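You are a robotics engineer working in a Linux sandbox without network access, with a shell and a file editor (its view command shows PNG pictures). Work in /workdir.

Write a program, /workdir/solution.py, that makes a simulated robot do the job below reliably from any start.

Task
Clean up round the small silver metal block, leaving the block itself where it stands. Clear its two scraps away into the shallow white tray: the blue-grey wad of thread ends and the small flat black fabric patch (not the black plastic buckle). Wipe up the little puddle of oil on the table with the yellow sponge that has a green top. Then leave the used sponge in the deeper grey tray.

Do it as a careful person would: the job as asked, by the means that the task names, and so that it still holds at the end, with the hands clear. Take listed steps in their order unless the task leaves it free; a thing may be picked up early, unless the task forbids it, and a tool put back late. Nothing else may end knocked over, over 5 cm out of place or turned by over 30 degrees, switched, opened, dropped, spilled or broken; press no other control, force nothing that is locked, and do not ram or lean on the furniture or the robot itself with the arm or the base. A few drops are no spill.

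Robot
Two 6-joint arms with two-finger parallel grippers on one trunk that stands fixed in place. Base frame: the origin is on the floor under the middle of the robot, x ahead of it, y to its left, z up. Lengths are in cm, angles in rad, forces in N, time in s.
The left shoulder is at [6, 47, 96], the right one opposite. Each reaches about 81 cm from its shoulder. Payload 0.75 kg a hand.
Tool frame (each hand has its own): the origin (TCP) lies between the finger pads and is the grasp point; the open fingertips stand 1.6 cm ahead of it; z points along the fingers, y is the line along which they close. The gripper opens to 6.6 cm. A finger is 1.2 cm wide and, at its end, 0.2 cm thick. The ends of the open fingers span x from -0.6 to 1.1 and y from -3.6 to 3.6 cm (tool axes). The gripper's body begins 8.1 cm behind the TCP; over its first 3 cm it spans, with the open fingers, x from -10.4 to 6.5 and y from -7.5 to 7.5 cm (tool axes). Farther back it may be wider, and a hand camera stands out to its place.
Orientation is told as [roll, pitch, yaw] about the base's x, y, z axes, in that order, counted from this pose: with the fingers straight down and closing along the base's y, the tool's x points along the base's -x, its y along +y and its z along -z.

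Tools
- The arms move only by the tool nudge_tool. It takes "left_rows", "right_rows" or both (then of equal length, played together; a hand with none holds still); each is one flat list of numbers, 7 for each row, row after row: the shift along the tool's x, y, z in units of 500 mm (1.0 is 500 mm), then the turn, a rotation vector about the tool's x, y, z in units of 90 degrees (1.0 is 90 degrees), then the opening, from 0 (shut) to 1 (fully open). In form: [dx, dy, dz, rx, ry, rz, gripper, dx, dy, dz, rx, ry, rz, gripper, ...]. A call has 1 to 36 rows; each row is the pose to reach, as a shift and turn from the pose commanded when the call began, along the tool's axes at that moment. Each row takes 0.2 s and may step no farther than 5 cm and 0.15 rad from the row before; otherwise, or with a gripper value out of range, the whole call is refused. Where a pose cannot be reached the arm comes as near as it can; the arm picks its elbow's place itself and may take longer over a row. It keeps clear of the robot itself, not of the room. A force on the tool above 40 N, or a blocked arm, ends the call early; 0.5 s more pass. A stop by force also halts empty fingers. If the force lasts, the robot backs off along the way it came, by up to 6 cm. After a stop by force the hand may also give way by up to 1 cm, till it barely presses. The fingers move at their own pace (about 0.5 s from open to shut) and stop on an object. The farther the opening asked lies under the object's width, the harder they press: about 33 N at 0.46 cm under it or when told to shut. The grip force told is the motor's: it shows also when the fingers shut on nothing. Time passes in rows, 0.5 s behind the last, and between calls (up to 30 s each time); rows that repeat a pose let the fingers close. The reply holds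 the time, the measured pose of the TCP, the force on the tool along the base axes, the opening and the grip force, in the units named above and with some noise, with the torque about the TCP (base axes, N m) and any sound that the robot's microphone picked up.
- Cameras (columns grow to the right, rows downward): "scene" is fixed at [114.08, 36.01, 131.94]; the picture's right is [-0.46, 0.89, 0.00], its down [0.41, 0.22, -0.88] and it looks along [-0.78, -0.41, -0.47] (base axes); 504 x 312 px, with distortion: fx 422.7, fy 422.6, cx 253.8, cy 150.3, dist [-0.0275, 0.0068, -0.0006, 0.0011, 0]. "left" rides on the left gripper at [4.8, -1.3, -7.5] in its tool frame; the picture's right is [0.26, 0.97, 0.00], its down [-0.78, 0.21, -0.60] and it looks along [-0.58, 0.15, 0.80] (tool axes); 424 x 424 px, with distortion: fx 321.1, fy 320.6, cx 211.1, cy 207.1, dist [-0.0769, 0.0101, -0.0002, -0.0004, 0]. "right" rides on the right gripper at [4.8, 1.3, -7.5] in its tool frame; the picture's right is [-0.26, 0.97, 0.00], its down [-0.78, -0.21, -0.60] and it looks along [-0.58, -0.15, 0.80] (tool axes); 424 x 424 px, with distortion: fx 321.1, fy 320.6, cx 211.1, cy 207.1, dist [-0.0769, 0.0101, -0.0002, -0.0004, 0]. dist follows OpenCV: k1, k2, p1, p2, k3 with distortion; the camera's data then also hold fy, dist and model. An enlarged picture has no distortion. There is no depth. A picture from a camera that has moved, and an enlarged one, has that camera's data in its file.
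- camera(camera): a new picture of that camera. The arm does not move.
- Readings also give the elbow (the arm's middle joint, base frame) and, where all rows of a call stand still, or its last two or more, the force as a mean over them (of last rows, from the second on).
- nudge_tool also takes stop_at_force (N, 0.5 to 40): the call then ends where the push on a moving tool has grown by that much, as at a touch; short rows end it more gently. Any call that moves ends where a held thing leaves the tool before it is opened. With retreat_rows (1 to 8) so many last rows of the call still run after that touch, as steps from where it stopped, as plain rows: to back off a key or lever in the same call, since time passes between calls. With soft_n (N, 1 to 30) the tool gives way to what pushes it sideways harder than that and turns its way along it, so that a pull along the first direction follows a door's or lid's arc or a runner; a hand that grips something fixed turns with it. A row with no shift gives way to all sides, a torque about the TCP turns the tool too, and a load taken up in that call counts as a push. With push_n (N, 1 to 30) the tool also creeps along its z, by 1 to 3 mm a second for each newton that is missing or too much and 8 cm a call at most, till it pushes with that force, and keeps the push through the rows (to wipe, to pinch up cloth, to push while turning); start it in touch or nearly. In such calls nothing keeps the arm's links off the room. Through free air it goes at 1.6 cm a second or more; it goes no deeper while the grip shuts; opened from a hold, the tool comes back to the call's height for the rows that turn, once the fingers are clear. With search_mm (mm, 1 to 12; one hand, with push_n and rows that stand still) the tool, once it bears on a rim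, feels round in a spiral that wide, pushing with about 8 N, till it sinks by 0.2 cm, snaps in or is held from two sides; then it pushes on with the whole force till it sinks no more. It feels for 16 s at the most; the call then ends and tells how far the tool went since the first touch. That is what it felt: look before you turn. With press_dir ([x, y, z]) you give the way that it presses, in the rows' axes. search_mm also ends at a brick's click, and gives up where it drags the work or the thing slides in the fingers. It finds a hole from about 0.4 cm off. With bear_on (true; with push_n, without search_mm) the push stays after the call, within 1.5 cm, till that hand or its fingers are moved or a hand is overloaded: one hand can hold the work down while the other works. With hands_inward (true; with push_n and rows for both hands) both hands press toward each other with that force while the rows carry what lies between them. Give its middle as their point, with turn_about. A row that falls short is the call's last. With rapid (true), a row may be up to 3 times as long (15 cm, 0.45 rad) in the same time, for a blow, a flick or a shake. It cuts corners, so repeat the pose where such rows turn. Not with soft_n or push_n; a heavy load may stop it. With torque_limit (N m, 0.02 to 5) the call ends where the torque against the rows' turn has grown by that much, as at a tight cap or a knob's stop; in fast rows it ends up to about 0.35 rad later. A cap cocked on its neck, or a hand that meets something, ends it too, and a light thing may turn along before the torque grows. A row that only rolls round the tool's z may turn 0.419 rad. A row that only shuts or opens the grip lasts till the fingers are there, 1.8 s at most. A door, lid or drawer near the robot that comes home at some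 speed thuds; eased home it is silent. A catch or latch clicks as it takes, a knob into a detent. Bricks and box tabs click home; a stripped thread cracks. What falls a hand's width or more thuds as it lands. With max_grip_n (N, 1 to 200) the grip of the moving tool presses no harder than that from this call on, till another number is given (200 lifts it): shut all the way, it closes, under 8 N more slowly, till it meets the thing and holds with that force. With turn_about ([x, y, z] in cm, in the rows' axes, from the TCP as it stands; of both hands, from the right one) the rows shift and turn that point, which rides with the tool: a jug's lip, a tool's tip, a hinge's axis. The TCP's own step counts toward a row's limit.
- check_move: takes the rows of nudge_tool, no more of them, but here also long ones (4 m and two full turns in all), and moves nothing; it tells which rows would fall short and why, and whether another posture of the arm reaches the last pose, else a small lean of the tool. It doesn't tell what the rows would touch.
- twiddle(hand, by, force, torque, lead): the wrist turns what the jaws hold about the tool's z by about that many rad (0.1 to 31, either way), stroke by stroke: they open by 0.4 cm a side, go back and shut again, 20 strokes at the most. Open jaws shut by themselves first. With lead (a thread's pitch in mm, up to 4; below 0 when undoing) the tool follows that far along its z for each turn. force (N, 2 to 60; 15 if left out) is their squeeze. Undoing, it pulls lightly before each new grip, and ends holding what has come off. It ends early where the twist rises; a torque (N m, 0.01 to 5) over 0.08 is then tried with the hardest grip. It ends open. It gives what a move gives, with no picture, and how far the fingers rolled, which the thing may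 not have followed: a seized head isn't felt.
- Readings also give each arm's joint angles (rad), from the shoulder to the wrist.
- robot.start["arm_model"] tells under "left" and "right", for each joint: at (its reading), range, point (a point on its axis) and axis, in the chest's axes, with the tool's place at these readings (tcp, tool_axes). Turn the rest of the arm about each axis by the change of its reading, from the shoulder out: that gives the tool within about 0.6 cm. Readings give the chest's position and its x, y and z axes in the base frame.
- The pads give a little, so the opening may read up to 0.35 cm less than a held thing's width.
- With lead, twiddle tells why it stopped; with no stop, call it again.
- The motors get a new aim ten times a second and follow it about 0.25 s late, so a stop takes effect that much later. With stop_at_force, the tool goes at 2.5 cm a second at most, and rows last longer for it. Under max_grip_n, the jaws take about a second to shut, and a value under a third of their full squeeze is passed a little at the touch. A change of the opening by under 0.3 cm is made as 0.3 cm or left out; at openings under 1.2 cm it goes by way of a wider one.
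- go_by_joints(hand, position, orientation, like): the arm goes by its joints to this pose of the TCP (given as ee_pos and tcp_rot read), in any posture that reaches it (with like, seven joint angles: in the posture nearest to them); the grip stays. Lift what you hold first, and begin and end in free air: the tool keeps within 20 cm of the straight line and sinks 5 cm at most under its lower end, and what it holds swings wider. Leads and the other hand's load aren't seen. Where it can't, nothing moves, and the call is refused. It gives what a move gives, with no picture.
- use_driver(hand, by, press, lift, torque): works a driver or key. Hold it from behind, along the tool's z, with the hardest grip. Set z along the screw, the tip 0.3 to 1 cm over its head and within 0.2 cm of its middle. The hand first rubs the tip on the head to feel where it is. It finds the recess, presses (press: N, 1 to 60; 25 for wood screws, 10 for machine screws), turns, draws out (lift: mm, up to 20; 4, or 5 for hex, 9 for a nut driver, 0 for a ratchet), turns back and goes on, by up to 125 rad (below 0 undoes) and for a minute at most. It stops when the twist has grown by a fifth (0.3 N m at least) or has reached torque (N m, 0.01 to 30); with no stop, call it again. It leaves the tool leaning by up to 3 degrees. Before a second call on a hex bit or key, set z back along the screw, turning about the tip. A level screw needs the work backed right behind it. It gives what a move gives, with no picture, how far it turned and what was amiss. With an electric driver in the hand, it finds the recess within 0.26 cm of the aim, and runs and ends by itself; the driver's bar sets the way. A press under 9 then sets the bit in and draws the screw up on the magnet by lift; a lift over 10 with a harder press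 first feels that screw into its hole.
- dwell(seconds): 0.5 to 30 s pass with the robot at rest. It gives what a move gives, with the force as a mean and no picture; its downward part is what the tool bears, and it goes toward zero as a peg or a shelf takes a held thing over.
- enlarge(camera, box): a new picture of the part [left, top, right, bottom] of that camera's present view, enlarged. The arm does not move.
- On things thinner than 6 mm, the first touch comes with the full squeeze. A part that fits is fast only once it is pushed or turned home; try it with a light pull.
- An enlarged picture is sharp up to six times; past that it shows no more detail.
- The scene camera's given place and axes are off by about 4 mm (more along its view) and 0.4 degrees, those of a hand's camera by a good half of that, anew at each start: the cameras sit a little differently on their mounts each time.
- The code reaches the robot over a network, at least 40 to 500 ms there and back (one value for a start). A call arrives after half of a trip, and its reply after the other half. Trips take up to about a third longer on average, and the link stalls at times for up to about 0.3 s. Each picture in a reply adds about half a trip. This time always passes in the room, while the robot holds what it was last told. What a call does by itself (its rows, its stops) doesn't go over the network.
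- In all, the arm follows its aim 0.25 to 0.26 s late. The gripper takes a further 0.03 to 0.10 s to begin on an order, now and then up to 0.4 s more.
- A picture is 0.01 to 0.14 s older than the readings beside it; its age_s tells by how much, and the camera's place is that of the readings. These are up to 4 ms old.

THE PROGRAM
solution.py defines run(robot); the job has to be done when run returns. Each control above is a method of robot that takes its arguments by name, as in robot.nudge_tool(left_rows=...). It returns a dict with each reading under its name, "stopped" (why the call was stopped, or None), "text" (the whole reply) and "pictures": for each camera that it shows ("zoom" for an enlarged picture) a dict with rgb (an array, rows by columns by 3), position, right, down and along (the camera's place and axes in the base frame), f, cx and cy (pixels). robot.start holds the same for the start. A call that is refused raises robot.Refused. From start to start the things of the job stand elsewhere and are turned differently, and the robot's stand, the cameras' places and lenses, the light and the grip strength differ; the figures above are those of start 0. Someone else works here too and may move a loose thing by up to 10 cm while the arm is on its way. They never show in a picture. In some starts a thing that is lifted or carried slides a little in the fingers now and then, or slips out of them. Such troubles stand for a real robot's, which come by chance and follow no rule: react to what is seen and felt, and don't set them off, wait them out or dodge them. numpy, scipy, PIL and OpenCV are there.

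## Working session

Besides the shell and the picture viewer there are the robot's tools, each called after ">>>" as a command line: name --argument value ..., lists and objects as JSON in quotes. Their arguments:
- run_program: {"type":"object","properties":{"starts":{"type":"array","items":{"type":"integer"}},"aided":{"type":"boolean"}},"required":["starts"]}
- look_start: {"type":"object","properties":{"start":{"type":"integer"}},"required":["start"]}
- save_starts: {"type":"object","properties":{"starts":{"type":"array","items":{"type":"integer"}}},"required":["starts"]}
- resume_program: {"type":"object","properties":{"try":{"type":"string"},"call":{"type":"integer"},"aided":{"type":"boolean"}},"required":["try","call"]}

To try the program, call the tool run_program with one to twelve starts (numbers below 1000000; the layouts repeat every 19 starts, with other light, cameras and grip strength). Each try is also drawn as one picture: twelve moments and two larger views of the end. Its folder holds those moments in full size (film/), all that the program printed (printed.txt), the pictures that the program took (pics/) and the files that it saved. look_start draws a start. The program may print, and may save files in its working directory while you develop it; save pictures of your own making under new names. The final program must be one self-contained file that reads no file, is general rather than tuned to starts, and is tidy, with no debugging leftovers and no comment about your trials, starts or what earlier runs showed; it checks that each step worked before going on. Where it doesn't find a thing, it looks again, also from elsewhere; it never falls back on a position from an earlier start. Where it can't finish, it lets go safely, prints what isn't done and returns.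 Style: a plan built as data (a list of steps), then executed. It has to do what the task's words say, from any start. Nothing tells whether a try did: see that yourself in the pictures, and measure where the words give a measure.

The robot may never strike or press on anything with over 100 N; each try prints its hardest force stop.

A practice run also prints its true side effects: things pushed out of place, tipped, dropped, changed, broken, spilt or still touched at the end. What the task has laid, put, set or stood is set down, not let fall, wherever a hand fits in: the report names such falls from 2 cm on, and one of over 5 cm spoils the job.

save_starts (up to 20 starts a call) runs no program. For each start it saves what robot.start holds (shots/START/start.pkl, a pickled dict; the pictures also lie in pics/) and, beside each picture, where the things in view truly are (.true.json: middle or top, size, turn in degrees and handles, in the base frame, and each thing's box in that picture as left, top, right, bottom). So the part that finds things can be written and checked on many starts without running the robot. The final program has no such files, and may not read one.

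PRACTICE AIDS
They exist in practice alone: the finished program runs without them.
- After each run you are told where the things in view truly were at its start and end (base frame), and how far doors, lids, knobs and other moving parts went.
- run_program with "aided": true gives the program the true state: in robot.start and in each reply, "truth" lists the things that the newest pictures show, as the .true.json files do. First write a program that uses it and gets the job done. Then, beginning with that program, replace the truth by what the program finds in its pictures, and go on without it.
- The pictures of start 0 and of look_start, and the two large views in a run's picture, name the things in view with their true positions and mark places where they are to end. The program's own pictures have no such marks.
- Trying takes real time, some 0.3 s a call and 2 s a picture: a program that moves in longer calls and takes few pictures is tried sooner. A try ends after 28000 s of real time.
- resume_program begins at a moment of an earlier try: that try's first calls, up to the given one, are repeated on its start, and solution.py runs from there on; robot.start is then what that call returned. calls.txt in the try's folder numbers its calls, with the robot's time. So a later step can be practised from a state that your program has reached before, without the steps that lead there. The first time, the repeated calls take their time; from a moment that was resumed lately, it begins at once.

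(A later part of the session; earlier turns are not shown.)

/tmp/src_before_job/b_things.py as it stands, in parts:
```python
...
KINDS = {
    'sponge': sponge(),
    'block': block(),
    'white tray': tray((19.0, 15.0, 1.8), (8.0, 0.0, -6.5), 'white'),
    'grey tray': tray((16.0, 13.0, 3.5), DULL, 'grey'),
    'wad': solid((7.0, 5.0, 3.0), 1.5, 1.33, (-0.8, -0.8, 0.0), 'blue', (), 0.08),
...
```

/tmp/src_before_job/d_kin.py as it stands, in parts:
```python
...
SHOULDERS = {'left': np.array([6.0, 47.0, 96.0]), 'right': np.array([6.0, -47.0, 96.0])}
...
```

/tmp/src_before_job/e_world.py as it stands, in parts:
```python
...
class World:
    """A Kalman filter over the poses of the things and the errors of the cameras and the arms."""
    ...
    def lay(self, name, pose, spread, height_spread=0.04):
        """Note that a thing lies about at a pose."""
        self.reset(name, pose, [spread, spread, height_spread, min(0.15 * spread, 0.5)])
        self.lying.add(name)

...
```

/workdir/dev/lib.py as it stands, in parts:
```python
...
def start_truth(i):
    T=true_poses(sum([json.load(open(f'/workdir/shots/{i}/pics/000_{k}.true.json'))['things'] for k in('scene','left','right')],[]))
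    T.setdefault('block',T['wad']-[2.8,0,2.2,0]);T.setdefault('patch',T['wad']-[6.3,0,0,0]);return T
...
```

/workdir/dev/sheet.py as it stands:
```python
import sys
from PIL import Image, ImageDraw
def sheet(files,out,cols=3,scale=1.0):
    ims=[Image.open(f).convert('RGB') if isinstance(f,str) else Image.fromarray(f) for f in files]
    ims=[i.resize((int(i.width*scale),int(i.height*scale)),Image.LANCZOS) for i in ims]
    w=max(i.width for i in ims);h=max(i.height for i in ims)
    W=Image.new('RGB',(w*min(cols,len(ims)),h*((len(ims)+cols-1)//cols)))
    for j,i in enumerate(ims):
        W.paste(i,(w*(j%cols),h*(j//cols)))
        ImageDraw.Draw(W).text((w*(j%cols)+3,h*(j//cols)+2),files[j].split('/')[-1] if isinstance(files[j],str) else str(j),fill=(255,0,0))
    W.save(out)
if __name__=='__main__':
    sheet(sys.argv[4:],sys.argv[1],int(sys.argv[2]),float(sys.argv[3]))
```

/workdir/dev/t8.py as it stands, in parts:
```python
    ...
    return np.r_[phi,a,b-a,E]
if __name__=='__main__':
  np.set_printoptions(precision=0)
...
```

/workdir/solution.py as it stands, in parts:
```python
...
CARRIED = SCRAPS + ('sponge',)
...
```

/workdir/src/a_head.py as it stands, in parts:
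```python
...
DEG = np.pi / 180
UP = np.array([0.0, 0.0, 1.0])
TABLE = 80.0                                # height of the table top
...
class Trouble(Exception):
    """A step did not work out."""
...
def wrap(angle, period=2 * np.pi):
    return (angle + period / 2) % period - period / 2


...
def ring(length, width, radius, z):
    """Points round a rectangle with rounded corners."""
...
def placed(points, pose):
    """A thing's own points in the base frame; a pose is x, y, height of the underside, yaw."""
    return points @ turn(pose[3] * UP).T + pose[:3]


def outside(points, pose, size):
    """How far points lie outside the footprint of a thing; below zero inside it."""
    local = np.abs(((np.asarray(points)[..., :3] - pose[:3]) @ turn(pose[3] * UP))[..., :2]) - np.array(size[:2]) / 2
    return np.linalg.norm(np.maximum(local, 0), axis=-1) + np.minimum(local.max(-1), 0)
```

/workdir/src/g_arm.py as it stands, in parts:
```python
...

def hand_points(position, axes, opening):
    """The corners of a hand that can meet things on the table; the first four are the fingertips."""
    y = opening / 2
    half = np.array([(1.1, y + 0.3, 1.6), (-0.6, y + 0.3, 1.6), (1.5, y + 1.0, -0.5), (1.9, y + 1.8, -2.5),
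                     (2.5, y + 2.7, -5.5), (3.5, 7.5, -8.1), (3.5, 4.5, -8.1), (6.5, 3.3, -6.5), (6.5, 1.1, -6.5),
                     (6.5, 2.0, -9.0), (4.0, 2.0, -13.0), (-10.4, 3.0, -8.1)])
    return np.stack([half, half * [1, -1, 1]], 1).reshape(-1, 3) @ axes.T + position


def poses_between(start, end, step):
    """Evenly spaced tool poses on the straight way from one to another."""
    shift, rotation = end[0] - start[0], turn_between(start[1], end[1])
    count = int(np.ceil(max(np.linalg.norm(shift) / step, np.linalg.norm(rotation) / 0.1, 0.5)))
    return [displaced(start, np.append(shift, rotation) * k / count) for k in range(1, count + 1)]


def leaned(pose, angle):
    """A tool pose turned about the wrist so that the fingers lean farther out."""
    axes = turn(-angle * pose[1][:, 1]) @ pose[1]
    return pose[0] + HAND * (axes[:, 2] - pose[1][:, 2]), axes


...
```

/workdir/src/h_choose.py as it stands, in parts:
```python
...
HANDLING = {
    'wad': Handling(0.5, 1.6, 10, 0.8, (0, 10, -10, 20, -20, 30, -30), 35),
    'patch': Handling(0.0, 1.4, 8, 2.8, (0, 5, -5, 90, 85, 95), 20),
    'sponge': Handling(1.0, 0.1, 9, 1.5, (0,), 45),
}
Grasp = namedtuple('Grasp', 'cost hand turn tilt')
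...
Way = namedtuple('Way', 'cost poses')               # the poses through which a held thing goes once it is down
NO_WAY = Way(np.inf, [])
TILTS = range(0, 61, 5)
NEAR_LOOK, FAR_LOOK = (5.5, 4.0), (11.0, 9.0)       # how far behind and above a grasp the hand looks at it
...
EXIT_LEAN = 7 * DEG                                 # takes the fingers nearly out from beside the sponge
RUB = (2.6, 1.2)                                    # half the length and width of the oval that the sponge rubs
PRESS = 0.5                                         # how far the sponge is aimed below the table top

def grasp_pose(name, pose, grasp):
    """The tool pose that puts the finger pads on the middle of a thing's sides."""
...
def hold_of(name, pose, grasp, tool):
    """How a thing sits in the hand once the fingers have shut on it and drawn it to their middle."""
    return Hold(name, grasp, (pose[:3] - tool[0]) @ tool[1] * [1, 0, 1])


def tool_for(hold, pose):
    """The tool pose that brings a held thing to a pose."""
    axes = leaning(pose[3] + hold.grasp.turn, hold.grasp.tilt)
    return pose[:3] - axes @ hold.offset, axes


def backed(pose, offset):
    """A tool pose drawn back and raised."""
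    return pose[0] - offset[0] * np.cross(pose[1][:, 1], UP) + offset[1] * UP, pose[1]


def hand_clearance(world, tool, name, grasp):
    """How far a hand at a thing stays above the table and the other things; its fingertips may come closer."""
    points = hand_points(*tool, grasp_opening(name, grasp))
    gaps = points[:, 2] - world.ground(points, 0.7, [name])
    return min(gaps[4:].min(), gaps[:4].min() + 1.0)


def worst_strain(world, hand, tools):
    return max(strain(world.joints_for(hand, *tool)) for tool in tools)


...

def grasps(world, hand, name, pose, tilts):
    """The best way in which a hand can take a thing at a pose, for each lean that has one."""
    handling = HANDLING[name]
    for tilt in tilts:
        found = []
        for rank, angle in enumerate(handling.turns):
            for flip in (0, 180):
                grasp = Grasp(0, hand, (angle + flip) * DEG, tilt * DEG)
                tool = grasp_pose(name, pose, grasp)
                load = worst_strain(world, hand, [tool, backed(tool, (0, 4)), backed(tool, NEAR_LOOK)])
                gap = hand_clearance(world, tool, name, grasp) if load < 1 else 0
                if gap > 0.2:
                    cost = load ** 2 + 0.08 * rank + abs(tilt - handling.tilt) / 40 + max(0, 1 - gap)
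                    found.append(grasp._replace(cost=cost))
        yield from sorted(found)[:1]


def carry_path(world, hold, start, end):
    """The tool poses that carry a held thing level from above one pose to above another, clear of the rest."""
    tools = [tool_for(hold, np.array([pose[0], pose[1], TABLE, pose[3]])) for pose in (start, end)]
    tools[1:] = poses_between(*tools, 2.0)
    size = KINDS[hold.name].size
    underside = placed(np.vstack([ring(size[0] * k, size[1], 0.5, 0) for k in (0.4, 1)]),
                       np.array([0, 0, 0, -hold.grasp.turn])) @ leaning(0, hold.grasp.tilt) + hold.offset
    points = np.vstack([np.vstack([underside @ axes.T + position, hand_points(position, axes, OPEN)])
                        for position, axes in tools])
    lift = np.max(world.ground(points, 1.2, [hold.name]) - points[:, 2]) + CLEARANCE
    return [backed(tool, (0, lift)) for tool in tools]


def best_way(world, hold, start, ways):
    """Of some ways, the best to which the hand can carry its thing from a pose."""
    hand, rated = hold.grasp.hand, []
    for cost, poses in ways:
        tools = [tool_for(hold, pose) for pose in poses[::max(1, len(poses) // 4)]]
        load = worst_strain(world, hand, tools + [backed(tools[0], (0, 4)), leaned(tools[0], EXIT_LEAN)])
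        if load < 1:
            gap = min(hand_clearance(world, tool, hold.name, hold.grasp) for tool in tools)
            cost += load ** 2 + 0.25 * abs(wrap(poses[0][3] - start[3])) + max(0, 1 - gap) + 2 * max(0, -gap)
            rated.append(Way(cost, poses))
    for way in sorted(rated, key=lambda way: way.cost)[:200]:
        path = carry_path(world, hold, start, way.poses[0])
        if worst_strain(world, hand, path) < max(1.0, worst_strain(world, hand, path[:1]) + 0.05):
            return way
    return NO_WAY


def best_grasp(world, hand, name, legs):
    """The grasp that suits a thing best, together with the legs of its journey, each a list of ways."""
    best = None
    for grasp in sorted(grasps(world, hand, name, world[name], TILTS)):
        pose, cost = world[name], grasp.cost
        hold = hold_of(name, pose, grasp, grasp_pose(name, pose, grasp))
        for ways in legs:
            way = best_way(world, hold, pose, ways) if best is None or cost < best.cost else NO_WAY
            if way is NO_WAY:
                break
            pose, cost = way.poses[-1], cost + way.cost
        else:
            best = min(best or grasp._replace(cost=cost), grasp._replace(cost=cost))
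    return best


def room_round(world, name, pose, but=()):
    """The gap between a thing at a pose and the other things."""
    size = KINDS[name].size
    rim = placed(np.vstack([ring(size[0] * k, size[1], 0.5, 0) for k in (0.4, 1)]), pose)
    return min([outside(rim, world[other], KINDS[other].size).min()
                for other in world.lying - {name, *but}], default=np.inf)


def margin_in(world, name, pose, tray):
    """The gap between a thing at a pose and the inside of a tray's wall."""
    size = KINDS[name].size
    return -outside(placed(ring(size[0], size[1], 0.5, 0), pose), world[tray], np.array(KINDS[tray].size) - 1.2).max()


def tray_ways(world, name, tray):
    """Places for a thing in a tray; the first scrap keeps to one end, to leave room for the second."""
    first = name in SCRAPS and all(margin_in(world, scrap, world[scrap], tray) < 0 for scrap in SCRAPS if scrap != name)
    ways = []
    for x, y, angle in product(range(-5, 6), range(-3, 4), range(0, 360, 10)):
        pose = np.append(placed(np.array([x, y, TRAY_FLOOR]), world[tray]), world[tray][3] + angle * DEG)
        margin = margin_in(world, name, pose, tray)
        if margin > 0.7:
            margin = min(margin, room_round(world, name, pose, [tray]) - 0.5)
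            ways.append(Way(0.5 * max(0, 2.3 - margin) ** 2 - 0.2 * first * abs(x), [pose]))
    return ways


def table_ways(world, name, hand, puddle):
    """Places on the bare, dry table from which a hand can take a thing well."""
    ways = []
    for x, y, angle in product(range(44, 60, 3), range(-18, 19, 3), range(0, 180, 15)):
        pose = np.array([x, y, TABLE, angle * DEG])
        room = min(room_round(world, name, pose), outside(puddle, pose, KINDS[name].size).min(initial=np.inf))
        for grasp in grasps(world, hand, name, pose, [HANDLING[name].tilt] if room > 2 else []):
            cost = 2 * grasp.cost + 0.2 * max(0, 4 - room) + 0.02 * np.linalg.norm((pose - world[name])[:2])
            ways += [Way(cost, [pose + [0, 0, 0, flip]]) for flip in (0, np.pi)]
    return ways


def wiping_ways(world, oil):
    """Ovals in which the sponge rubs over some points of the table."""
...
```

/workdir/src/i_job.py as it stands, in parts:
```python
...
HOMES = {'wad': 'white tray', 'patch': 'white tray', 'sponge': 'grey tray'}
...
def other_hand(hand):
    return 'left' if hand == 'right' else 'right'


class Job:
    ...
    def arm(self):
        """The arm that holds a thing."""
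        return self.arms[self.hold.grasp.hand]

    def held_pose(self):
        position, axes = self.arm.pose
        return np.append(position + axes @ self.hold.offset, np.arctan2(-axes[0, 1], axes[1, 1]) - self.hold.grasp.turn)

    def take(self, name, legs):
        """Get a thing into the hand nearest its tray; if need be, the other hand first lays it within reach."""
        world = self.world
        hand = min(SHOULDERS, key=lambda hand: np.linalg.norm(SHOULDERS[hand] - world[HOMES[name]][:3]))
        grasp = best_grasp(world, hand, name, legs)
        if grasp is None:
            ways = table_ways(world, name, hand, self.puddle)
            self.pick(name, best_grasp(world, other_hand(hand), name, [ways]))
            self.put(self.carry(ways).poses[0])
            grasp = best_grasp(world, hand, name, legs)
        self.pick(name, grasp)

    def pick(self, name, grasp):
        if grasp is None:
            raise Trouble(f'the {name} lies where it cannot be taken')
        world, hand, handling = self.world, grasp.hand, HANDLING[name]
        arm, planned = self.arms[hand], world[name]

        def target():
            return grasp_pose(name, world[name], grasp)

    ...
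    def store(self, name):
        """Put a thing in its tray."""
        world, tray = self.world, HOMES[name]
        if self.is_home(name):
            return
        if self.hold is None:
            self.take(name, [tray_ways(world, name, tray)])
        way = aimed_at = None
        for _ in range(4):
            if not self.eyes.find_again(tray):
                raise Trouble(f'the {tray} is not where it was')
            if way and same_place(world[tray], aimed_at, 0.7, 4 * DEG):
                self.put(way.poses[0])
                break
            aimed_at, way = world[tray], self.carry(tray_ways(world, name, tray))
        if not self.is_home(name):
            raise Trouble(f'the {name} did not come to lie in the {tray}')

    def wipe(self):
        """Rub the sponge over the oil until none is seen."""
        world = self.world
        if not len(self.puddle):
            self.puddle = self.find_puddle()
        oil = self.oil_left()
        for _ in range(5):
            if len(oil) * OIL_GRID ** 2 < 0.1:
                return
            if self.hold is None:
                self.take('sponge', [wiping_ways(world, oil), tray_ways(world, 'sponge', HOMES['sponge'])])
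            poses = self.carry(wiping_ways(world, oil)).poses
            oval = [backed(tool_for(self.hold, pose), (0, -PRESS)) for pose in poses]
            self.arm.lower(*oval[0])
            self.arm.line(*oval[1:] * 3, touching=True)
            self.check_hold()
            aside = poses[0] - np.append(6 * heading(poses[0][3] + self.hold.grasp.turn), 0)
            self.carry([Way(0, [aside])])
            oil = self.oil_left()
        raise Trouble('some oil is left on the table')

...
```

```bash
    def look(s, h, name=None):
        INFO.clear(); w = s.world; rel = lambda: w[name][:3] - w.tool(h)[0] if name in w.lying else 0
        b = rel(); ok = olook(s, h, name)
        dbg(len(LOG) - 1, 'look', h[0], name, ok, ' | '.join(INFO.values()), *([f'rel {rel() - b}', w[name], tru(name)] if name else []))
        save_pic(draw(STATE['shot'], w, STATE['seen'], str(len(LOG) - 1))); return ok
    def adopt(s, shot, name, pose):
        INFO.clear(); ok = oad(s, shot, name, pose); dbg(len(LOG) - 1, 'adopt', name, ok, *INFO.values(), s.world[name] if ok else pose, tru(name))
        save_pic(draw(shot, s.world, [name] * int(ok), str(len(LOG) - 1))); return ok
    def oil(s, shot, c, r):
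        p = ooil(s, shot, c, r); dbg(len(LOG) - 1, 'OIL', f'{len(p) * OIL_GRID ** 2:.1f}', p.mean(0) if len(p) else '')
        save_pic(draw(shot, s.world, (), str(len(LOG) - 1), p)); return p
    def send(s, rows, **o):
        try: osend(s, rows, **o)
        finally:
            l = LOG[-1][2]; h = s.hand; g = getattr(s, 'goal', None); s.goal = None; n = STATE.get('name')
            dbg(len(LOG) - 1, f"t{l['time_s']:.0f}", h[0], len(rows), s.pose[0], 'err' if g else '', s.pose[0] - g[0] if g else '',
                f"F{np.linalg.norm(l[h + '_wrist_force']):.0f}", 'w', l[h + '_grip_width'], l[h + '_gripper_force'], f'st {strain(s.world.joints[h]):.2f}', tru(n) if n else '', l['stopped'] or '', *[f'{k}:{v}' for k, v in l.items() if 'reach' in k or 'sound' in k])
    def line(s, *p, **k): s.goal = p[-1]; return oline(s, *p, **k)
    Eyes.match, World.update, Eyes.look, Eyes.adopt, Arm.send, Arm.line, Eyes.track, Eyes.shot, Eyes.oil = match, upd, look, adopt, send, line, track, shot, oil
    def traced(name):
        f = getattr(Job, name)
        def g(s, *a):
            if name == 'pick': STATE['name'] = a[0]
            short = [x if not isinstance(x, (list, Arm)) else '..' for x in a]
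            if name == 'pick' and a[1]: short = [a[0], f'cost {a[1].cost:.2f} {a[1].hand} turn {a[1].turn / DEG:.0f} tilt {a[1].tilt / DEG:.0f}']
            dbg('##', name, *(short if name != 'straddle' else []))
            try: out = f(s, *a)
            except Trouble as t: dbg('!!', name, t); raise
            if name == 'carry': dbg('   way', f'{out.cost:.2f}', out.poses[0], f'gap {hand_clearance(s.world, tool_for(s.hold, out.poses[0]), s.hold.name, s.hold.grasp):.1f}')
            return out
        setattr(Job, name, g)
    for name in ('pick', 'straddle', 'carry', 'put', 'let_go', 'locate', 'look_round', 'free_hands'): traced(name)
_patch()
def finish():
    open('dbg.txt', 'w').write('\\n'.join(DBG) + '\\n'); pickle.dump(LOG, open('log.pkl', 'wb'))
_run = run
def run(robot):
    try: _run(Logged(robot))
    except Exception:
        dbg(traceback.format_exc()); print(traceback.format_exc()[-700:])
    finally: finish()
''')
EOF
dev/build.sh dev/wrap.py; cat dev/t18.py
```

```text
1441 solution.py
from lib import *
for i in range(19,38):
    st=pickle.load(open(f'shots/{i}/start.pkl','rb'));T=start_truth(i);w=World(st)
    T.setdefault('white tray',np.array([55,-32,80,0.]))
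    for n,p in T.items(): w.lay(n,p,.1)
    out=f'{i%19} ';t=time.time()
    for h,name,tray,lt in (('right','wad','white tray',0),('right','patch','white tray',0),('left','sponge','grey tray',40)):
        G=grasps(w,h,name,w[name],lt)
        if not G: out+=f'| {name} NONE '+str([(g.hand,round(g.cost,1),round(g.tilt/DEG)) for hh in SHOULDERS for g in grasps(w,hh,name,w[name])[:1]]);continue
        g=G[0];p,A=grasp_pose(name,w[name],w.kinds[name].size,g);hold=Hold(name,g,(w[name][:3]-p)@A,1);w.lying.discard(name)
        out+=f'| {name} c{g.cost:.1f} az{wrap(w[name][3]+g.turn)/DEG:.0f} t{g.tilt/DEG:.0f} '
        try: q=best_place(w,hold,w[name],tray_places(w,name,tray,name=='wad'))
        except Trouble as e: out+='NOPLACE';continue
        tl=tool_for(hold,q);m=-outside(placed(ring(*w.kinds[name].size[:2],.5,0),q),w[tray],np.array(KINDS[tray].size)-1.2).max()
        out+=f'-> az{wrap(q[3]+g.turn)/DEG:.0f} m{m:.1f} r{room_round(w,name,q,[tray]):.1f} st{worst_strain(w,h,carry_ways(hold,w[name],q)+[tl]):.2f} gap{hand_clearance(w,tl,6,[name]):.1f} ';w.lay(name,q,.1)
    print(out,round(time.time()-t,1))
```

```bash
cd /workdir; cat > dev/t18.py <<'EOF'
from lib import *
def leg(w,hold,start,ways):
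    way=best_way(w,hold,start,ways);q=way.poses[0];P=carry_path(w,hold,start,q);tl=[tool_for(hold,p) for p in way.poses]
    z=(P[0][0]+P[0][1]@hold.offset)[2]-80
    return way,f'-> c{way.cost:.1f} az{wrap(q[3]+hold.grasp.turn)/DEG:.0f} h{z:.1f} st{worst_strain(w,hold.grasp.hand,P+tl):.2f} gap{min(hand_clearance(w,t,hold.name,hold.grasp) for t in tl):.1f} '
def grab(w,name,g):
    hold=hold_of(name,w[name],g,grasp_pose(name,w[name],g));w.lying.discard(name)
    return hold,f'\n   {name} {g.hand[0]} c{g.cost:.1f} az{wrap(w[name][3]+g.turn)/DEG:.0f} t{g.tilt/DEG:.0f} '
for i in ([int(a) for a in sys.argv[1:]] or range(19,38)):
    st=pickle.load(open(f'shots/{i}/start.pkl','rb'));T=start_truth(i);w=World(st)
    T.setdefault('white tray',np.array([55,-32,80,0.]))
    for n,p in T.items(): w.lay(n,p,.1)
    out=f'{i%19} ';t=time.time();oil=np.array([[60,T['block'][1]+12,80.]])+ring(5,4.4,2,0)
    for h,name in (('right','wad'),('right','patch'),('left','sponge')):
        tray=HOMES[name];legs=[wiping_ways(w,oil)]*(name=='sponge')+[tray_ways(w,name,tray)]
        g=best_grasp(w,h,name,legs)
        if g is None:
            ways=table_ways(w,name,h,oil);g=best_grasp(w,other_hand(h),name,[ways])
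            if g is None: out+=' NO RELAY';continue
            hold,s=grab(w,name,g);way,s2=leg(w,hold,w[name],ways);out+=s+s2+str(way.poses[0]);w.lay(name,way.poses[0],.1);g=best_grasp(w,h,name,legs)
        hold,s=grab(w,name,g);out+=s;q=w[name]
        for ways in legs: way,s=leg(w,hold,q,ways);q=way.poses[-1];out+=s
        out+=f'm{margin_in(w,name,q,tray):.1f} r{room_round(w,name,q,[tray]):.1f}';w.lay(name,q,.1)
    print(out.replace('\n   patch',' | patch').replace('\n   wad','wad'),round(time.time()-t,1),flush=True)
EOF
python3 dev/t18.py
```

```text
0 wad r c0.2 az10 t45 -> c-0.3 az-21 h4.8 st0.40 gap1.3 m1.8 r12.8 | patch r c1.2 az5 t30 -> c0.8 az-76 h5.3 st0.27 gap1.0 m1.4 r2.0
   sponge r c0.6 az46 t25 -> c0.1 az75 h2.0 st0.00 gap2.0 [44.   -3.   80.    4.45]
   sponge l c1.0 az-105 t45 -> c0.9 az-20 h2.0 st0.92 gap2.0 -> c0.2 az16 h5.5 st0.23 gap1.8 m2.6 r28.4 10.5
1 wad r c0.1 az10 t45 -> c-0.4 az100 h4.8 st0.90 gap1.3 m2.4 r17.3 | patch r c0.6 az5 t30 -> c0.2 az-15 h4.2 st0.25 gap1.0 m2.0 r2.6
   sponge r c0.5 az53 t35 -> c0.2 az75 h2.0 st0.08 gap2.0 [47.    3.   80.    4.45]
   sponge l c1.1 az-105 t50 -> c0.9 az-70 h2.0 st0.39 gap2.0 -> c0.1 az-93 h5.5 st0.00 gap1.3 m2.6 r29.3 8.9
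2 wad r c0.1 az10 t45 -> c-0.4 az108 h4.8 st0.79 gap1.3 m2.4 r17.4 | patch r c0.6 az5 t30 -> c0.1 az-7 h4.2 st0.25 gap1.0 m2.0 r2.6
   sponge l c0.9 az-21 t45 -> c0.5 az-20 h2.0 st0.69 gap2.0 -> c0.4 az-108 h5.5 st0.89 gap1.8 m2.6 r23.2 7.8
3 wad r c0.2 az10 t45 -> c-0.3 az-21 h4.8 st0.40 gap1.3 m1.8 r11.7 | patch r c1.0 az5 t30 -> c0.6 az-6 h5.3 st0.27 gap1.0 m1.3 r2.0
   sponge l c0.9 az11 t45 -> c0.7 az-20 h2.0 st0.71 gap2.0 -> c0.2 az-60 h5.5 st0.79 gap1.8 m2.6 r23.2 9.4
4 wad r c-0.1 az10 t45 -> c-0.6 az-27 h4.8 st0.40 gap1.3 m2.4 r8.5 | patch r c0.5 az0 t35 -> c0.1 az-27 h5.3 st0.14 gap1.0 m2.6 r3.2
   sponge l c1.4 az-31 t45 -> c0.5 az-20 h2.0 st0.69 gap2.0 -> c0.4 az-106 h5.5 st0.94 gap1.8 m2.6 r25.4 7.8
5 wad r c0.1 az10 t45 -> c-0.5 az88 h4.8 st0.88 gap1.3 m2.4 r12.3 | patch r c0.5 az5 t30 -> c0.1 az-17 h4.2 st0.25 gap1.0 m2.2 r2.8
   sponge l c1.4 az-70 t45 -> c0.7 az-20 h4.2 st0.76 gap2.0 -> c0.2 az21 h5.5 st0.20 gap1.8 m2.6 r27.6 8.0
6 wad r c0.1 az10 t45 -> c-0.4 az100 h4.8 st0.90 gap1.3 m2.4 r17.3 | patch r c0.6 az5 t30 -> c0.2 az-15 h4.2 st0.25 gap1.0 m2.0 r2.6
   sponge l c1.9 az-44 t35 -> c1.0 az-40 h2.0 st0.72 gap1.0 -> c0.2 az14 h5.5 st0.14 gap2.0 m2.6 r23.2 8.4
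7 wad r c-0.2 az10 t45 -> c-0.7 az-18 h4.8 st0.40 gap1.3 m2.4 r10.8 | patch r c0.5 az0 t35 -> c0.1 az-28 h5.3 st0.14 gap1.0 m2.4 r3.5
   sponge r c0.6 az27 t30 -> c0.2 az0 h2.0 st0.08 gap2.0 [44.   -3.   80.    3.14]
   sponge l c1.0 az0 t45 -> c0.6 az-20 h4.2 st0.75 gap1.5 -> c0.4 az-102 h5.5 st0.79 gap1.8 m2.6 r21.8 9.5Traceback (most recent call last):
  File "/workdir/dev/t18.py", line 21, in <module>
    hold,s=grab(w,name,g);out+=s;q=w[name]
           ~~~~^^^^^^^^^^
  File "/workdir/dev/t18.py", line 7, in grab
    hold=hold_of(name,w[name],g,grasp_pose(name,w[name],g));w.lying.discard(name)
                                ~~~~~~~~~~^^^^^^^^^^^^^^^^
  File "<string>", line 905, in grasp_pose
AttributeError: 'NoneType' object has no attribute 'turn'
```

```bash
cd /workdir; cat > /tmp/t.py <<'EOF'
import sys;sys.path.insert(0,'/workdir/dev')
from lib import *
i=27
st=pickle.load(open(f'shots/{i}/start.pkl','rb'));T=start_truth(i);w=World(st)
for n,p in T.items(): w.lay(n,p,.1);print(n,p)
oil=np.array([[60,T['block'][1]+12,80.]])+ring(5,4.4,2,0)
for h,name in (('right','wad'),('right','patch'),('left','sponge')):
    print(name,[(round(g.cost,2),round(g.turn/DEG),round(g.tilt/DEG)) for g in grasps(w,h,name,w[name],TILTS)])
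w.lying-={'wad','patch'}
W=wiping_ways(w,oil);print(len(W))
for g in grasps(w,'left','sponge',w['sponge'],TILTS):
    hold=hold_of('sponge',w['sponge'],g,grasp_pose('sponge',w['sponge'],g));way=best_way(w,hold,w['sponge'],W)
    print(round(g.tilt/DEG),way.cost,way.poses[:1], min((round(worst_strain(w,'left',[tool_for(hold,p) for p in x.poses]),2),round(x.poses[0][3]/DEG),x.cost) for x in W))
    if way.poses: print('  ',best_way(w,hold,way.poses[-1],tray_ways(w,'sponge','grey tray')))
EOF
python3 /tmp/t.py
```

```text
wad [ 64.8 -14.   82.2   0. ]
patch [ 58.5 -14.   82.2   0. ]
sponge [ 47.   -10.3   80.    -0.75]
grey tray [46.    8.9  80.   -0.07]
white tray [ 55.3  -35.6   80.     1.73]
block [ 62. -14.  80.   0.]
wad [(np.float64(0.78), 20, 30), (np.float64(0.24), 10, 35), (np.float64(0.23), 0, 40), (np.float64(0.26), 0, 45), (np.float64(0.42), 0, 50)]
patch [(np.float64(0.64), 5, 15), (np.float64(0.14), 0, 20), (np.float64(0.13), 0, 25), (0.25, 0, 30), (0.38, 0, 35), (np.float64(0.5), 0, 40), (np.float64(0.73), 0, 45)]
sponge [(np.float64(1.2), 0, 35), (np.float64(0.42), 0, 40), (np.float64(0.44), 0, 45), (np.float64(0.97), 0, 50)]
120
35 inf [] (np.float64(1.88), 280, np.float64(1.4916946411010286))
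40 inf [] (np.float64(1.97), 320, np.float64(0.8655393172343502))
45 inf [] (np.float64(2.08), 280, np.float64(1.4916946411010286))
50 inf [] (np.float64(1.33), 320, np.float64(0.8655393172343502))
```

```bash
cd /workdir; cat > dev/ed.py <<'EOF'
def sub(path, old, new):
    path = '/workdir/' + path; s = open(path).read(); assert s.count(old) == 1, (path, s.count(old), old); open(path, 'w').write(s.replace(old, new))
def between(path, first, last, new):
    path = '/workdir/' + path; s = open(path).read(); i = s.index(first); j = s.index(last, i + 1) if last else len(s); open(path, 'w').write(s[:i] + new + s[j:])
EOF
python3 - <<'EOF'
import sys; sys.path.insert(0,'/workdir/dev')
from ed import *
p='src/h_choose.py'
sub(p,"RUB = (2.6, 1.2)                                    # half the length and width of the oval that the sponge rubs\n",
"OVALS = ((2.6, 1.2), (1.4, 1.4))                    # half lengths and widths of what the sponge rubs, the better first\n")
between(p,"def grasps(","def carry_path(",'''def effort(load, gap):
    """The cost of a strain below 1 and of a gap under the hand."""
    return load ** 2 / (1.4 - load) + max(0, 1 - gap) + 2 * max(0, 0.5 - gap)


def grasps(world, hand, name, pose, tilts):
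    """The best way in which a hand can take a thing at a pose, for each lean that has one."""
    handling = HANDLING[name]
    for tilt in tilts:
        found = []
        for (rank, angle), flip in product(enumerate(handling.turns), (0, 180)):
            grasp = Grasp(0, hand, (angle + flip) * DEG, tilt * DEG)
            tool = grasp_pose(name, pose, grasp)
            load = worst_strain(world, hand, [tool, backed(tool, (0, 4)), backed(tool, NEAR_LOOK)])
            gap = hand_clearance(world, tool, name, grasp) if load < 1 else 0
            if gap > 0.2:
                found.append(grasp._replace(cost=effort(load, gap) + 0.08 * rank + abs(tilt - handling.tilt) / 40))
        yield from sorted(found)[:1]


''')
between(p,"def best_way(","def room_round(",'''def best_way(world, hold, start, ways):
    """Of some ways, the best that the hand can follow with its thing, coming from a pose if one is given."""
    hand, rated, best = hold.grasp.hand, [], NO_WAY
    for cost, poses in ways:
        first = tool_for(hold, poses[0])
        if worst_strain(world, hand, [first]) < 1:
            tools = [tool_for(hold, pose) for pose in poses[::3]]
            load = worst_strain(world, hand, tools + [backed(first, (0, 4)), leaned(first, EXIT_LEAN)])
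            gap = min(hand_clearance(world, tool, hold.name, hold.grasp) for tool in tools) if load < 1 else 0
            if gap > 0.1:
                swing = 0 if start is None else abs(wrap(poses[0][3] - start[3]))
                rated.append(Way(cost + effort(load, gap) + 0.25 * swing, poses))
    for cost, poses in sorted(rated, key=lambda way: way.cost)[:200]:
        if cost < best.cost:
            path = carry_path(world, hold, poses[0] if start is None else start, poses[0])
            load = worst_strain(world, hand, path)
            if load < max(1.0, worst_strain(world, hand, path[:1]) + 0.05) and cost + 0.5 * load ** 2 < best.cost:
                best = Way(cost + 0.5 * load ** 2, poses)
    return best


def journey_cost(world, hold, start, legs):
    """The cost of taking a held thing through the legs of a journey, each of them a list of ways."""
    way = best_way(world, hold, start, legs[0])
    return way.cost + (journey_cost(world, hold, way.poses[-1], legs[1:]) if way.poses and legs[1:] else 0)


def first_hold(world, name, grasp):
    return hold_of(name, world[name], grasp, grasp_pose(name, world[name], grasp))


def best_grasp(world, hands, name, legs):
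    """The grasp that suits a thing and the journey ahead of it best, if there is any."""
    best = Grasp(np.inf, None, 0, 0)
    for grasp in sorted(grasp for hand in hands for grasp in grasps(world, hand, name, world[name], TILTS)):
        if grasp.cost < best.cost:
            cost = grasp.cost + journey_cost(world, first_hold(world, name, grasp), world[name], legs)
            best = grasp._replace(cost=cost) if cost < best.cost else best
    return best if best.hand else None


def fitting_tilts(world, hand, name, legs):
    """The two leans of a hand that suit a thing's journey best, wherever it begins."""
    holds = {tilt: first_hold(world, name, Grasp(0, hand, 0, tilt * DEG)) for tilt in TILTS}
    costs = {tilt: journey_cost(world, hold, None, legs) + abs(tilt - HANDLING[name].tilt) / 40
             for tilt, hold in holds.items()}
    return [tilt for tilt in sorted(costs, key=costs.get)[:2] if costs[tilt] < np.inf]


''')
sub(p,"TILTS = range(0, 61, 5)","TILTS = range(0, 51, 5)")
sub(p,"            ways.append(Way(0.5 * max(0, 2.3 - margin) ** 2 - 0.2 * first * abs(x), [pose]))","            ways.append(Way(0.5 * max(0, 2.3 - margin) ** 2 + 0.2 * first * (5 - abs(x)), [pose]))")
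between(p,"def table_ways(",None,'''def table_ways(world, name, hand, tilts, puddle):
    """Places on the bare, dry table from which a hand can take a thing at one of some leans."""
    ways = []
    for x, y, angle in product(range(44, 60, 3), range(-18, 19, 3), range(0, 180, 15)):
        pose = np.array([x, y, TABLE, angle * DEG])
        room = min(room_round(world, name, pose), outside(puddle, pose, KINDS[name].size).min(initial=np.inf))
        for grasp in sorted(grasps(world, hand, name, pose, tilts if room > 1.5 else []))[:1]:
            cost = 2 * grasp.cost + 0.2 * max(0, 4 - room) + 0.02 * np.linalg.norm((pose - world[name])[:2])
            ways += [Way(cost, [pose + [0, 0, 0, flip]]) for flip in (0, np.pi)]
    return ways


def wiping_ways(world, oil):
    """Ovals in which the sponge rubs over some points of the table."""
    ways, middle = [], (oil.min(0) + oil.max(0)) / 2
    phases = np.linspace(-np.pi, np.pi, 13)
    circle = np.column_stack([np.cos(phases), np.sin(phases), np.zeros_like(phases)])
    for (rank, oval), x, y, yaw in product(enumerate(OVALS), (-1.5, 0, 1.5), (-0.8, 0, 0.8), np.arange(36) * 10 * DEG):
        poses = [np.append(point, yaw) for point in placed(circle * [*oval, 0] + [x, y, 0], np.append(middle, yaw))]
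        room = min(room_round(world, 'sponge', pose) for pose in poses[::3])
        if room > 1:
            ways.append(Way(0.6 * rank + 0.3 * max(0, 3 - room) ** 2 + 0.25 * abs(x) + 0.6 * abs(y), poses))
    return ways


''')
p='src/i_job.py'
between(p,"    def take(self","    def pick(self",'''    def take(self, name, journeys):
        """Get a thing into a hand for the first of some journeys that it can make; if need be, lay it ready first."""
        world = self.world
        for hand, legs in journeys:
            if self.hold:
                if self.arm.hand == hand and journey_cost(world, self.hold, self.held_pose(), legs) < np.inf:
                    return
            elif grasp := best_grasp(world, [hand], name, legs):
                return self.pick(name, grasp)
        for hand, legs in journeys:
            if ways := table_ways(world, name, hand, fitting_tilts(world, hand, name, legs), self.puddle):
                if self.hold is None:
                    self.pick(name, best_grasp(world, SHOULDERS, name, [ways]))
                self.put(self.carry(ways).poses[0])
                return self.pick(name, best_grasp(world, [hand], name, legs))
        raise Trouble(f'no hand can bring the {name} where it has to go')

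''')
sub(p,'''        if self.hold is None:
            self.take(name, [tray_ways(world, name, tray)])
''','''        self.take(name, [(self.hand_for(tray), [tray_ways(world, name, tray)])])
''')
sub(p,'''            if self.hold is None:
                self.take('sponge', [wiping_ways(world, oil), tray_ways(world, 'sponge', HOMES['sponge'])])
            poses = self.carry(wiping_ways(world, oil)).poses
''','''            ways, hand = wiping_ways(world, oil), self.hand_for(HOMES['sponge'])
            self.take('sponge', [(hand, [ways, tray_ways(world, 'sponge', HOMES['sponge'])]), (other_hand(hand), [ways])])
            poses = self.carry(ways).poses
''')
sub(p,'''    def held_pose(self):''','''    def hand_for(self, tray):
        return min(SHOULDERS, key=lambda hand: np.linalg.norm(SHOULDERS[hand] - self.world[tray][:3]))

    def held_pose(self):''')
EOF
cat > dev/t18.py <<'EOF'
from lib import *
class Dry(Job):
    def __init__(s,w,oil):
        s.world=w;s.puddle=oil;s.hold=None;s.out=''
        s.arms={h:type('A',(),{'hand':h}) for h in SHOULDERS}
    def held_pose(s): return s.at
    def pick(s,name,g):
        w=s.world
        if g is None: raise Trouble('no grasp')
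        s.hold=first_hold(w,name,g);w.lying.discard(name);s.at=w[name];tl=grasp_pose(name,w[name],g)
        s.out+=f'\n   {name} {g.hand[0]} c{g.cost:.1f} az{wrap(w[name][3]+g.turn)/DEG:.0f} t{g.tilt/DEG:.0f} st{worst_strain(w,g.hand,[tl,backed(tl,(0,4)),backed(tl,NEAR_LOOK)]):.2f} gap{hand_clearance(w,tl,name,g):.1f} '
    def carry(s,ways):
        w,hold=s.world,s.hold;way=best_way(w,hold,s.at,ways);q=way.poses[0];P=carry_path(w,hold,s.at,q);tl=[tool_for(hold,p) for p in way.poses]
        z=(P[0][0]+P[0][1]@hold.offset)[2]-80;s.at=way.poses[-1]
        s.out+=f'-> c{way.cost:.1f} ({q[0]:.0f},{q[1]:.0f}) az{wrap(q[3]+hold.grasp.turn)/DEG:.0f} h{z:.1f} st{worst_strain(w,hold.grasp.hand,P+tl):.2f} gap{min(hand_clearance(w,t,hold.name,hold.grasp) for t in tl):.1f} '
        if len(tl)>1: s.out+=f'oval{np.linalg.norm(way.poses[0]-way.poses[6])/2:.1f} '
        return way
    def put(s,pose): s.world.lay(s.hold.name,pose,.1);s.hold=None
def dry(i,T=None):
    st=pickle.load(open(f'shots/{i}/start.pkl','rb'));T=T or start_truth(i);w=World(st)
    T.setdefault('white tray',np.array([55,-32,80,0.]))
    for n,p in T.items(): w.lay(n,p,.1)
    t=time.time();oil=np.array([[60,T['block'][1]+12,80.]])+ring(5,4.4,2,0);j=Dry(w,oil)
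    try:
        for name in CARRIED:
            tray=HOMES[name];hand=j.hand_for(tray)
            if name=='sponge':
                ways=wiping_ways(w,oil);j.take(name,[(hand,[ways,tray_ways(w,name,tray)]),(other_hand(hand),[ways])]);j.carry(ways)
            j.take(name,[(hand,[tray_ways(w,name,tray)])]);q=j.carry(tray_ways(w,name,tray)).poses[0];j.put(q)
            j.out+=f'm{margin_in(w,name,q,tray):.1f} r{room_round(w,name,q,[tray]):.1f}'
    except Trouble as e: j.out+=f' FAIL {e}'
    print(i%19,j.out.replace('\n   patch',' | patch').replace('\n   wad','wad'),round(time.time()-t,1),flush=True)
if __name__=='__main__':
    for i in ([int(a) for a in sys.argv[1:]] or range(19,38)): dry(i)
EOF
(python3 dev/t18.py $(seq 19 28) > /tmp/a.txt 2>&1 &  python3 dev/t18.py $(seq 29 37) > /tmp/b.txt 2>&1; wait); cat /tmp/a.txt /tmp/b.txt
```

```text
0 wad r c1.2 az10 t50 st0.31 gap1.0 -> c0.7 (55,-29) az-21 h4.8 st0.20 gap1.0 m1.8 r12.8 | patch r c1.2 az5 t30 st0.30 gap1.0 -> c0.8 (57,-37) az-76 h5.3 st0.27 gap1.0 m1.4 r2.0
   sponge r c0.6 az46 t25 st0.12 gap2.0 -> c0.1 (44,-3) az75 h2.0 st0.00 gap2.0 
   sponge l c1.8 az-105 t50 st0.00 gap2.0 -> c1.0 (59,7) az-70 h2.0 st0.47 gap2.0 oval2.6 -> c0.7 (48,25) az-74 h5.5 st0.00 gap1.3 m1.1 r26.9 15.0
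1 wad r c1.3 az10 t45 st0.43 gap1.5 -> c0.7 (52,-31) az-20 h4.8 st0.40 gap1.3 m1.8 r15.8 | patch r c1.2 az5 t30 st0.30 gap1.0 -> c0.8 (59,-35) az-15 h5.3 st0.27 gap1.0 m1.3 r1.8
   sponge r c0.5 az53 t35 st0.34 gap2.0 -> c0.2 (47,3) az75 h2.0 st0.08 gap2.0 
   sponge l c1.3 az-105 t50 st0.00 gap2.0 -> c1.0 (59,7) az-70 h2.0 st0.47 gap2.0 oval2.6 -> c0.1 (52,29) az-93 h5.5 st0.00 gap1.3 m2.6 r29.3 15.1
2 wad r c1.3 az10 t50 st0.31 gap1.0 -> c0.7 (57,-32) az-22 h4.8 st0.21 gap1.0 m1.8 r15.2 | patch r c1.3 az5 t30 st0.30 gap1.0 -> c0.9 (65,-35) az-17 h5.3 st0.27 gap1.0 m1.1 r1.7
   sponge l c1.2 az-21 t50 st0.30 gap2.0 -> c0.6 (56,4) az-10 h2.0 st0.42 gap1.9 oval2.6 -> c0.4 (50,23) az72 h5.5 st0.08 gap1.3 m2.6 r23.2 11.7
3 wad r c1.2 az10 t50 st0.31 gap1.0 -> c0.7 (67,-28) az-21 h4.8 st0.18 gap1.0 m1.8 r11.7 | patch r c1.0 az5 t30 st0.30 gap1.0 -> c0.6 (68,-36) az-6 h5.3 st0.27 gap1.0 m1.3 r2.0
   sponge l c1.3 az11 t45 st0.00 gap2.0 -> c0.9 (61,3) az-20 h2.0 st0.51 gap2.0 oval2.6 -> c0.5 (59,23) az-60 h5.5 st0.78 gap1.8 m2.6 r23.2 11.1
4 wad r c1.0 az10 t50 st0.31 gap1.0 -> c0.4 (63,-25) az-27 h4.8 st0.18 gap1.0 m2.4 r8.5 | patch r c0.5 az0 t35 st0.16 gap1.0 -> c0.1 (58,-31) az-27 h5.3 st0.14 gap1.0 m2.6 r3.2
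   sponge l c2.0 az-31 t40 st0.53 gap2.0 -> c1.1 (56,4) az-20 h2.0 st0.66 gap2.0 oval2.6 -> c0.4 (48,24) az74 h5.5 st0.00 gap2.0 m2.6 r25.4 10.9
5 wad r c1.1 az10 t50 st0.31 gap1.0 -> c0.6 (54,-27) az-12 h4.8 st0.27 gap1.5 m2.1 r11.7 | patch r c1.1 az5 t30 st0.30 gap1.0 -> c0.7 (62,-30) az-7 h5.3 st0.27 gap1.0 m1.4 r1.8
   sponge l c2.0 az-70 t35 st0.18 gap2.0 -> c1.5 (58,5) az-40 h2.0 st0.54 gap2.0 oval1.4 -> c0.3 (57,27) az21 h5.5 st0.11 gap2.0 m2.6 r27.6 12.5
6 wad r c1.3 az10 t45 st0.43 gap1.5 -> c0.7 (52,-31) az-20 h4.8 st0.40 gap1.3 m1.8 r15.8 | patch r c1.2 az5 t30 st0.30 gap1.0 -> c0.8 (59,-35) az-15 h5.3 st0.27 gap1.0 m1.3 r1.8
   sponge l c2.3 az-44 t35 st0.57 gap2.0 -> c1.4 (58,5) az-40 h2.0 st0.54 gap2.0 oval1.4 -> c0.2 (53,21) az14 h5.5 st0.11 gap2.0 m2.6 r23.2 13.6
7 wad r c0.9 az10 t50 st0.31 gap1.0 -> c0.3 (49,-24) az-18 h4.8 st0.20 gap1.0 m2.4 r10.8 | patch r c0.5 az0 t35 st0.16 gap1.0 -> c0.1 (45,-31) az-28 h5.3 st0.14 gap1.0 m2.4 r3.5
   sponge r c3.9 az27 t50 st0.80 gap2.0 -> c2.7 (60,4) az30 h2.0 st0.83 gap2.0 oval1.4 -> c0.4 (44,-3) az0 h2.0 st0.68 gap2.0 
   sponge l c0.5 az0 t45 st0.05 gap2.0 -> c0.5 (49,21) az78 h5.5 st0.30 gap1.8 m2.6 r21.8 12.8
8 wad r c0.8 az0 t40 st0.33 gap1.5 -> c0.6 (55,-33) az-21 h4.8 st0.30 gap1.5 m2.2 r12.1 | patch r c0.7 az0 t25 st0.09 gap1.0 -> c0.6 (54,-40) az69 h5.3 st0.07 gap1.0 m1.9 r2.1
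   sponge r c1.8 az-43 t50 st0.38 gap2.0 -> c1.6 (58,-3) az20 h4.2 st0.58 gap-0.5 oval2.6 -> c0.4 (44,-6) az-15 h2.5 st0.48 gap1.9 
   sponge l c0.0 az-15 t45 st0.00 gap2.0 -> c0.0 (46,9) az-4 h5.5 st0.01 gap1.8 m2.6 r16.9 14.5
9 wad r c1.1 az10 t50 st0.31 gap1.0 -> c0.5 (61,-27) az-16 h4.8 st0.20 gap1.0 m2.5 r11.1 | patch r c0.7 az0 t35 st0.16 gap1.0 -> c0.3 (58,-34) az-16 h5.3 st0.38 gap1.0 m2.2 r2.4
   sponge l c1.3 az4 t50 st0.00 gap2.0 -> c0.7 (62,2) az-20 h2.0 st0.64 gap2.0 oval2.6 -> c0.5 (53,30) az74 h5.5 st0.47 gap1.3 m2.6 r29.7 11.7
10 wad r c1.1 az10 t50 st0.31 gap1.0 -> c0.5 (52,-25) az-12 h4.8 st0.25 gap1.5 m2.1 r10.7 | patch r c1.1 az5 t30 st0.30 gap1.0 -> c0.6 (60,-29) az-27 h5.3 st0.27 gap1.0 m1.4 r1.8
   sponge l c1.2 az7 t50 st0.00 gap2.0 -> c0.7 (62,2) az-20 h2.0 st0.64 gap2.0 oval2.6 -> c0.3 (48,28) az30 h5.5 st0.47 gap1.3 m2.6 r30.4 13.5
11 wad r c1.1 az10 t45 st0.43 gap1.5 -> c0.6 (46,-22) az-3 h4.8 st0.40 gap1.3 m2.5 r10.1 | patch r c1.0 az5 t30 st0.30 gap1.0 -> c0.5 (45,-29) az82 h5.3 st0.35 gap1.0 m2.0 r2.3
   sponge l c2.9 az-76 t35 st0.13 gap2.0 -> c2.2 (58,5) az-50 h5.5 st0.60 gap1.0 oval1.4 -> c0.4 (55,20) az46 h5.5 st0.17 gap2.0 m2.6 r19.9 13.9
12 wad r c0.8 az0 t45 st0.11 gap1.5 -> c0.5 (52,-33) az-25 h4.8 st0.08 gap1.3 m2.1 r12.9 | patch r c0.7 az0 t20 st0.37 gap1.0 -> c0.5 (60,-37) az-15 h5.3 st0.34 gap1.0 m1.4 r2.0
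   sponge r c1.8 az125 t50 st0.49 gap2.0 -> c1.4 (62,-1) az20 h2.1 st0.98 gap2.0 oval2.6 -> c0.4 (44,-3) az0 h2.0 st0.58 gap2.0 
   sponge l c0.1 az0 t45 st0.05 gap2.0 -> c0.1 (58,20) az30 h5.5 st0.08 gap1.8 m2.6 r25.1 13.6
13 wad r c0.9 az10 t50 st0.31 gap1.0 -> c0.3 (51,-24) az-20 h4.8 st0.18 gap1.0 m2.4 r9.8 | patch r c0.5 az0 t35 st0.16 gap1.0 -> c0.1 (46,-30) az-20 h5.3 st0.16 gap1.0 m2.2 r3.2
   sponge l c1.6 az-5 t50 st0.29 gap2.0 -> c0.6 (56,4) az-10 h3.5 st0.42 gap2.0 oval2.6 -> c0.8 (52,30) az21 h5.5 st0.00 gap1.3 m1.1 r31.2 12.1
14 wad r c0.8 az0 t40 st0.33 gap1.5 -> c0.5 (49,-31) az-21 h4.8 st0.30 gap1.5 m2.5 r12.4 | patch r c0.6 az0 t25 st0.09 gap1.0 -> c0.5 (46,-38) az69 h5.3 st0.16 gap1.0 m2.0 r2.3
   sponge l c2.7 az-69 t50 st0.68 gap2.0 -> c1.8 (59,1) az-60 h2.0 st0.65 gap2.0 oval1.4 -> c0.2 (49,25) az-95 h5.5 st0.31 gap1.3 m2.7 r31.0 14.1
15 wad r c1.2 az10 t50 st0.31 gap1.0 -> c0.7 (58,-31) az-43 h4.8 st0.18 gap1.5 m2.1 r13.9 | patch r c1.1 az0 t35 st0.16 gap1.0 -> c0.7 (52,-25) az-63 h4.2 st0.12 gap1.0 m1.4 r2.2
   sponge l c1.1 az-89 t50 st0.00 gap2.0 -> c1.0 (59,7) az-70 h2.0 st0.47 gap2.0 oval2.6 -> c0.0 (47,29) az-72 h5.5 st0.00 gap1.3 m2.6 r30.8 13.3
16 wad r c1.2 az20 t40 st0.54 gap1.5 -> c0.5 (65,-23) az55 h4.8 st0.50 gap1.5 m1.9 r6.6 | patch r c0.6 az5 t30 st0.30 gap1.0 -> c0.2 (69,-30) az30 h5.3 st0.27 gap1.0 m2.9 r3.1
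   sponge l c1.4 az2 t45 st0.00 gap2.0 -> c0.8 (61,3) az-20 h2.0 st0.51 gap2.0 oval2.6 -> c0.6 (56,27) az-61 h5.5 st0.88 gap1.8 m2.6 r27.0 10.0
17 wad r c1.3 az10 t45 st0.43 gap1.5 -> c0.7 (52,-31) az-20 h4.8 st0.40 gap1.3 m1.8 r15.8 | patch r c1.2 az5 t30 st0.30 gap1.0 -> c0.8 (59,-35) az-15 h5.3 st0.27 gap1.0 m1.3 r1.8
   sponge l c1.5 az-13 t50 st0.00 gap2.0 -> c0.6 (56,4) az-10 h2.0 st0.42 gap2.0 oval2.6 -> c0.8 (47,27) az18 h5.5 st0.00 gap1.3 m1.1 r30.8 13.5
18 wad r c1.3 az10 t45 st0.43 gap1.5 -> c0.7 (52,-31) az-20 h4.8 st0.40 gap1.3 m1.8 r15.8 | patch r c1.2 az5 t30 st0.30 gap1.0 -> c0.8 (59,-35) az-15 h5.3 st0.27 gap1.0 m1.3 r1.8
   sponge l c2.3 az-59 t35 st0.52 gap2.0 -> c1.5 (58,5) az-40 h2.0 st0.54 gap2.0 oval1.4 -> c0.3 (47,24) az-96 h5.5 st0.11 gap2.0 m2.6 r25.1 13.4
```

```bash
cd /workdir; python3 - <<'EOF'
import sys; sys.path.insert(0,'/workdir/dev')
from ed import *
p='src/h_choose.py'
sub(p,"for pose in poses[::3]]\n            load","for pose in poses[::2]]\n            load")
sub(p,"Way(0.5 * max(0, 2.3 - margin) ** 2","Way(0.8 * max(0, 2.3 - margin) ** 2")
sub(p,"(oil.min(0) + oil.max(0)) / 2\n","(oil.min(0) + oil.max(0)) / 2 - PRESS * UP\n")
sub(p,"for pose in poses[::3])\n        if room > 1","for pose in poses[::2])\n        if room > 1")
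sub('src/i_job.py',"oval = [backed(tool_for(self.hold, pose), (0, -PRESS)) for pose in poses]","oval = [tool_for(self.hold, pose) for pose in poses]")
between('src/g_arm.py',"def hand_points(","def poses_between(",'''def hand_points(position, axes, opening):
    """The points of a hand that can meet things on the table; the first four are the fingertips."""
    y = opening / 2
    fingers = [(1.1, y + 0.3, 1.6), (-0.6, y + 0.3, 1.6), (1.5, y + 1.0, -0.5), (1.7, y + 1.4, -1.5),
               (1.9, y + 1.8, -2.5), (2.2, y + 2.3, -4.0), (2.5, y + 2.7, -5.5)]
    camera = [(6.5, side, z) for side in (0.5, 1.9, 3.3) for z in (-6.5, -7.8, -9.0)] + [(5.2, 2.0, -6.0)]
    body = [(3.5, 7.5, -8.1), (3.5, 6.0, -8.1), (3.5, 4.5, -8.1), (4.0, 2.0, -13.0), (-10.4, 3.0, -8.1)]
    half = np.array(fingers + camera + body)
    return np.stack([half, half * [1, -1, 1]], 1).reshape(-1, 3) @ axes.T + position


''')
EOF
python3 dev/t18.py 27 26; dev/build.sh dev/wrap.py
```

```text
8 wad r c0.8 az0 t40 st0.33 gap1.5 -> c0.6 (55,-33) az-21 h4.8 st0.30 gap1.0 m2.2 r12.1 | patch r c0.9 az0 t25 st0.09 gap1.0 -> c0.7 (54,-40) az69 h5.3 st0.07 gap1.0 m1.9 r2.1
   sponge r c2.3 az-43 t40 st0.29 gap2.0 -> c2.1 (59,-3) az40 h4.2 st0.69 gap1.0 oval1.4 -> c0.7 (44,-6) az-15 h2.0 st0.35 gap2.0 
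   sponge l c0.2 az-15 t40 st0.15 gap2.0 -> c0.1 (46,9) az-4 h5.5 st0.18 gap1.0 m2.6 r16.9 16.5
7 wad r c1.0 az10 t45 st0.43 gap1.5 -> c0.5 (49,-24) az-8 h4.8 st0.40 gap1.5 m1.9 r11.0 | patch r c0.5 az0 t35 st0.16 gap1.0 -> c0.1 (45,-31) az-28 h5.3 st0.14 gap1.0 m2.4 r2.9
   sponge r c4.2 az27 t50 st0.80 gap2.0 -> c3.0 (60,4) az30 h2.0 st0.83 gap1.1 oval1.4 -> c0.7 (47,0) az0 h2.0 st0.68 gap2.0 
   sponge l c0.5 az0 t40 st0.00 gap2.0 -> c0.4 (49,21) az78 h5.5 st0.20 gap1.0 m2.6 r21.8 13.3
1469 solution.py
```

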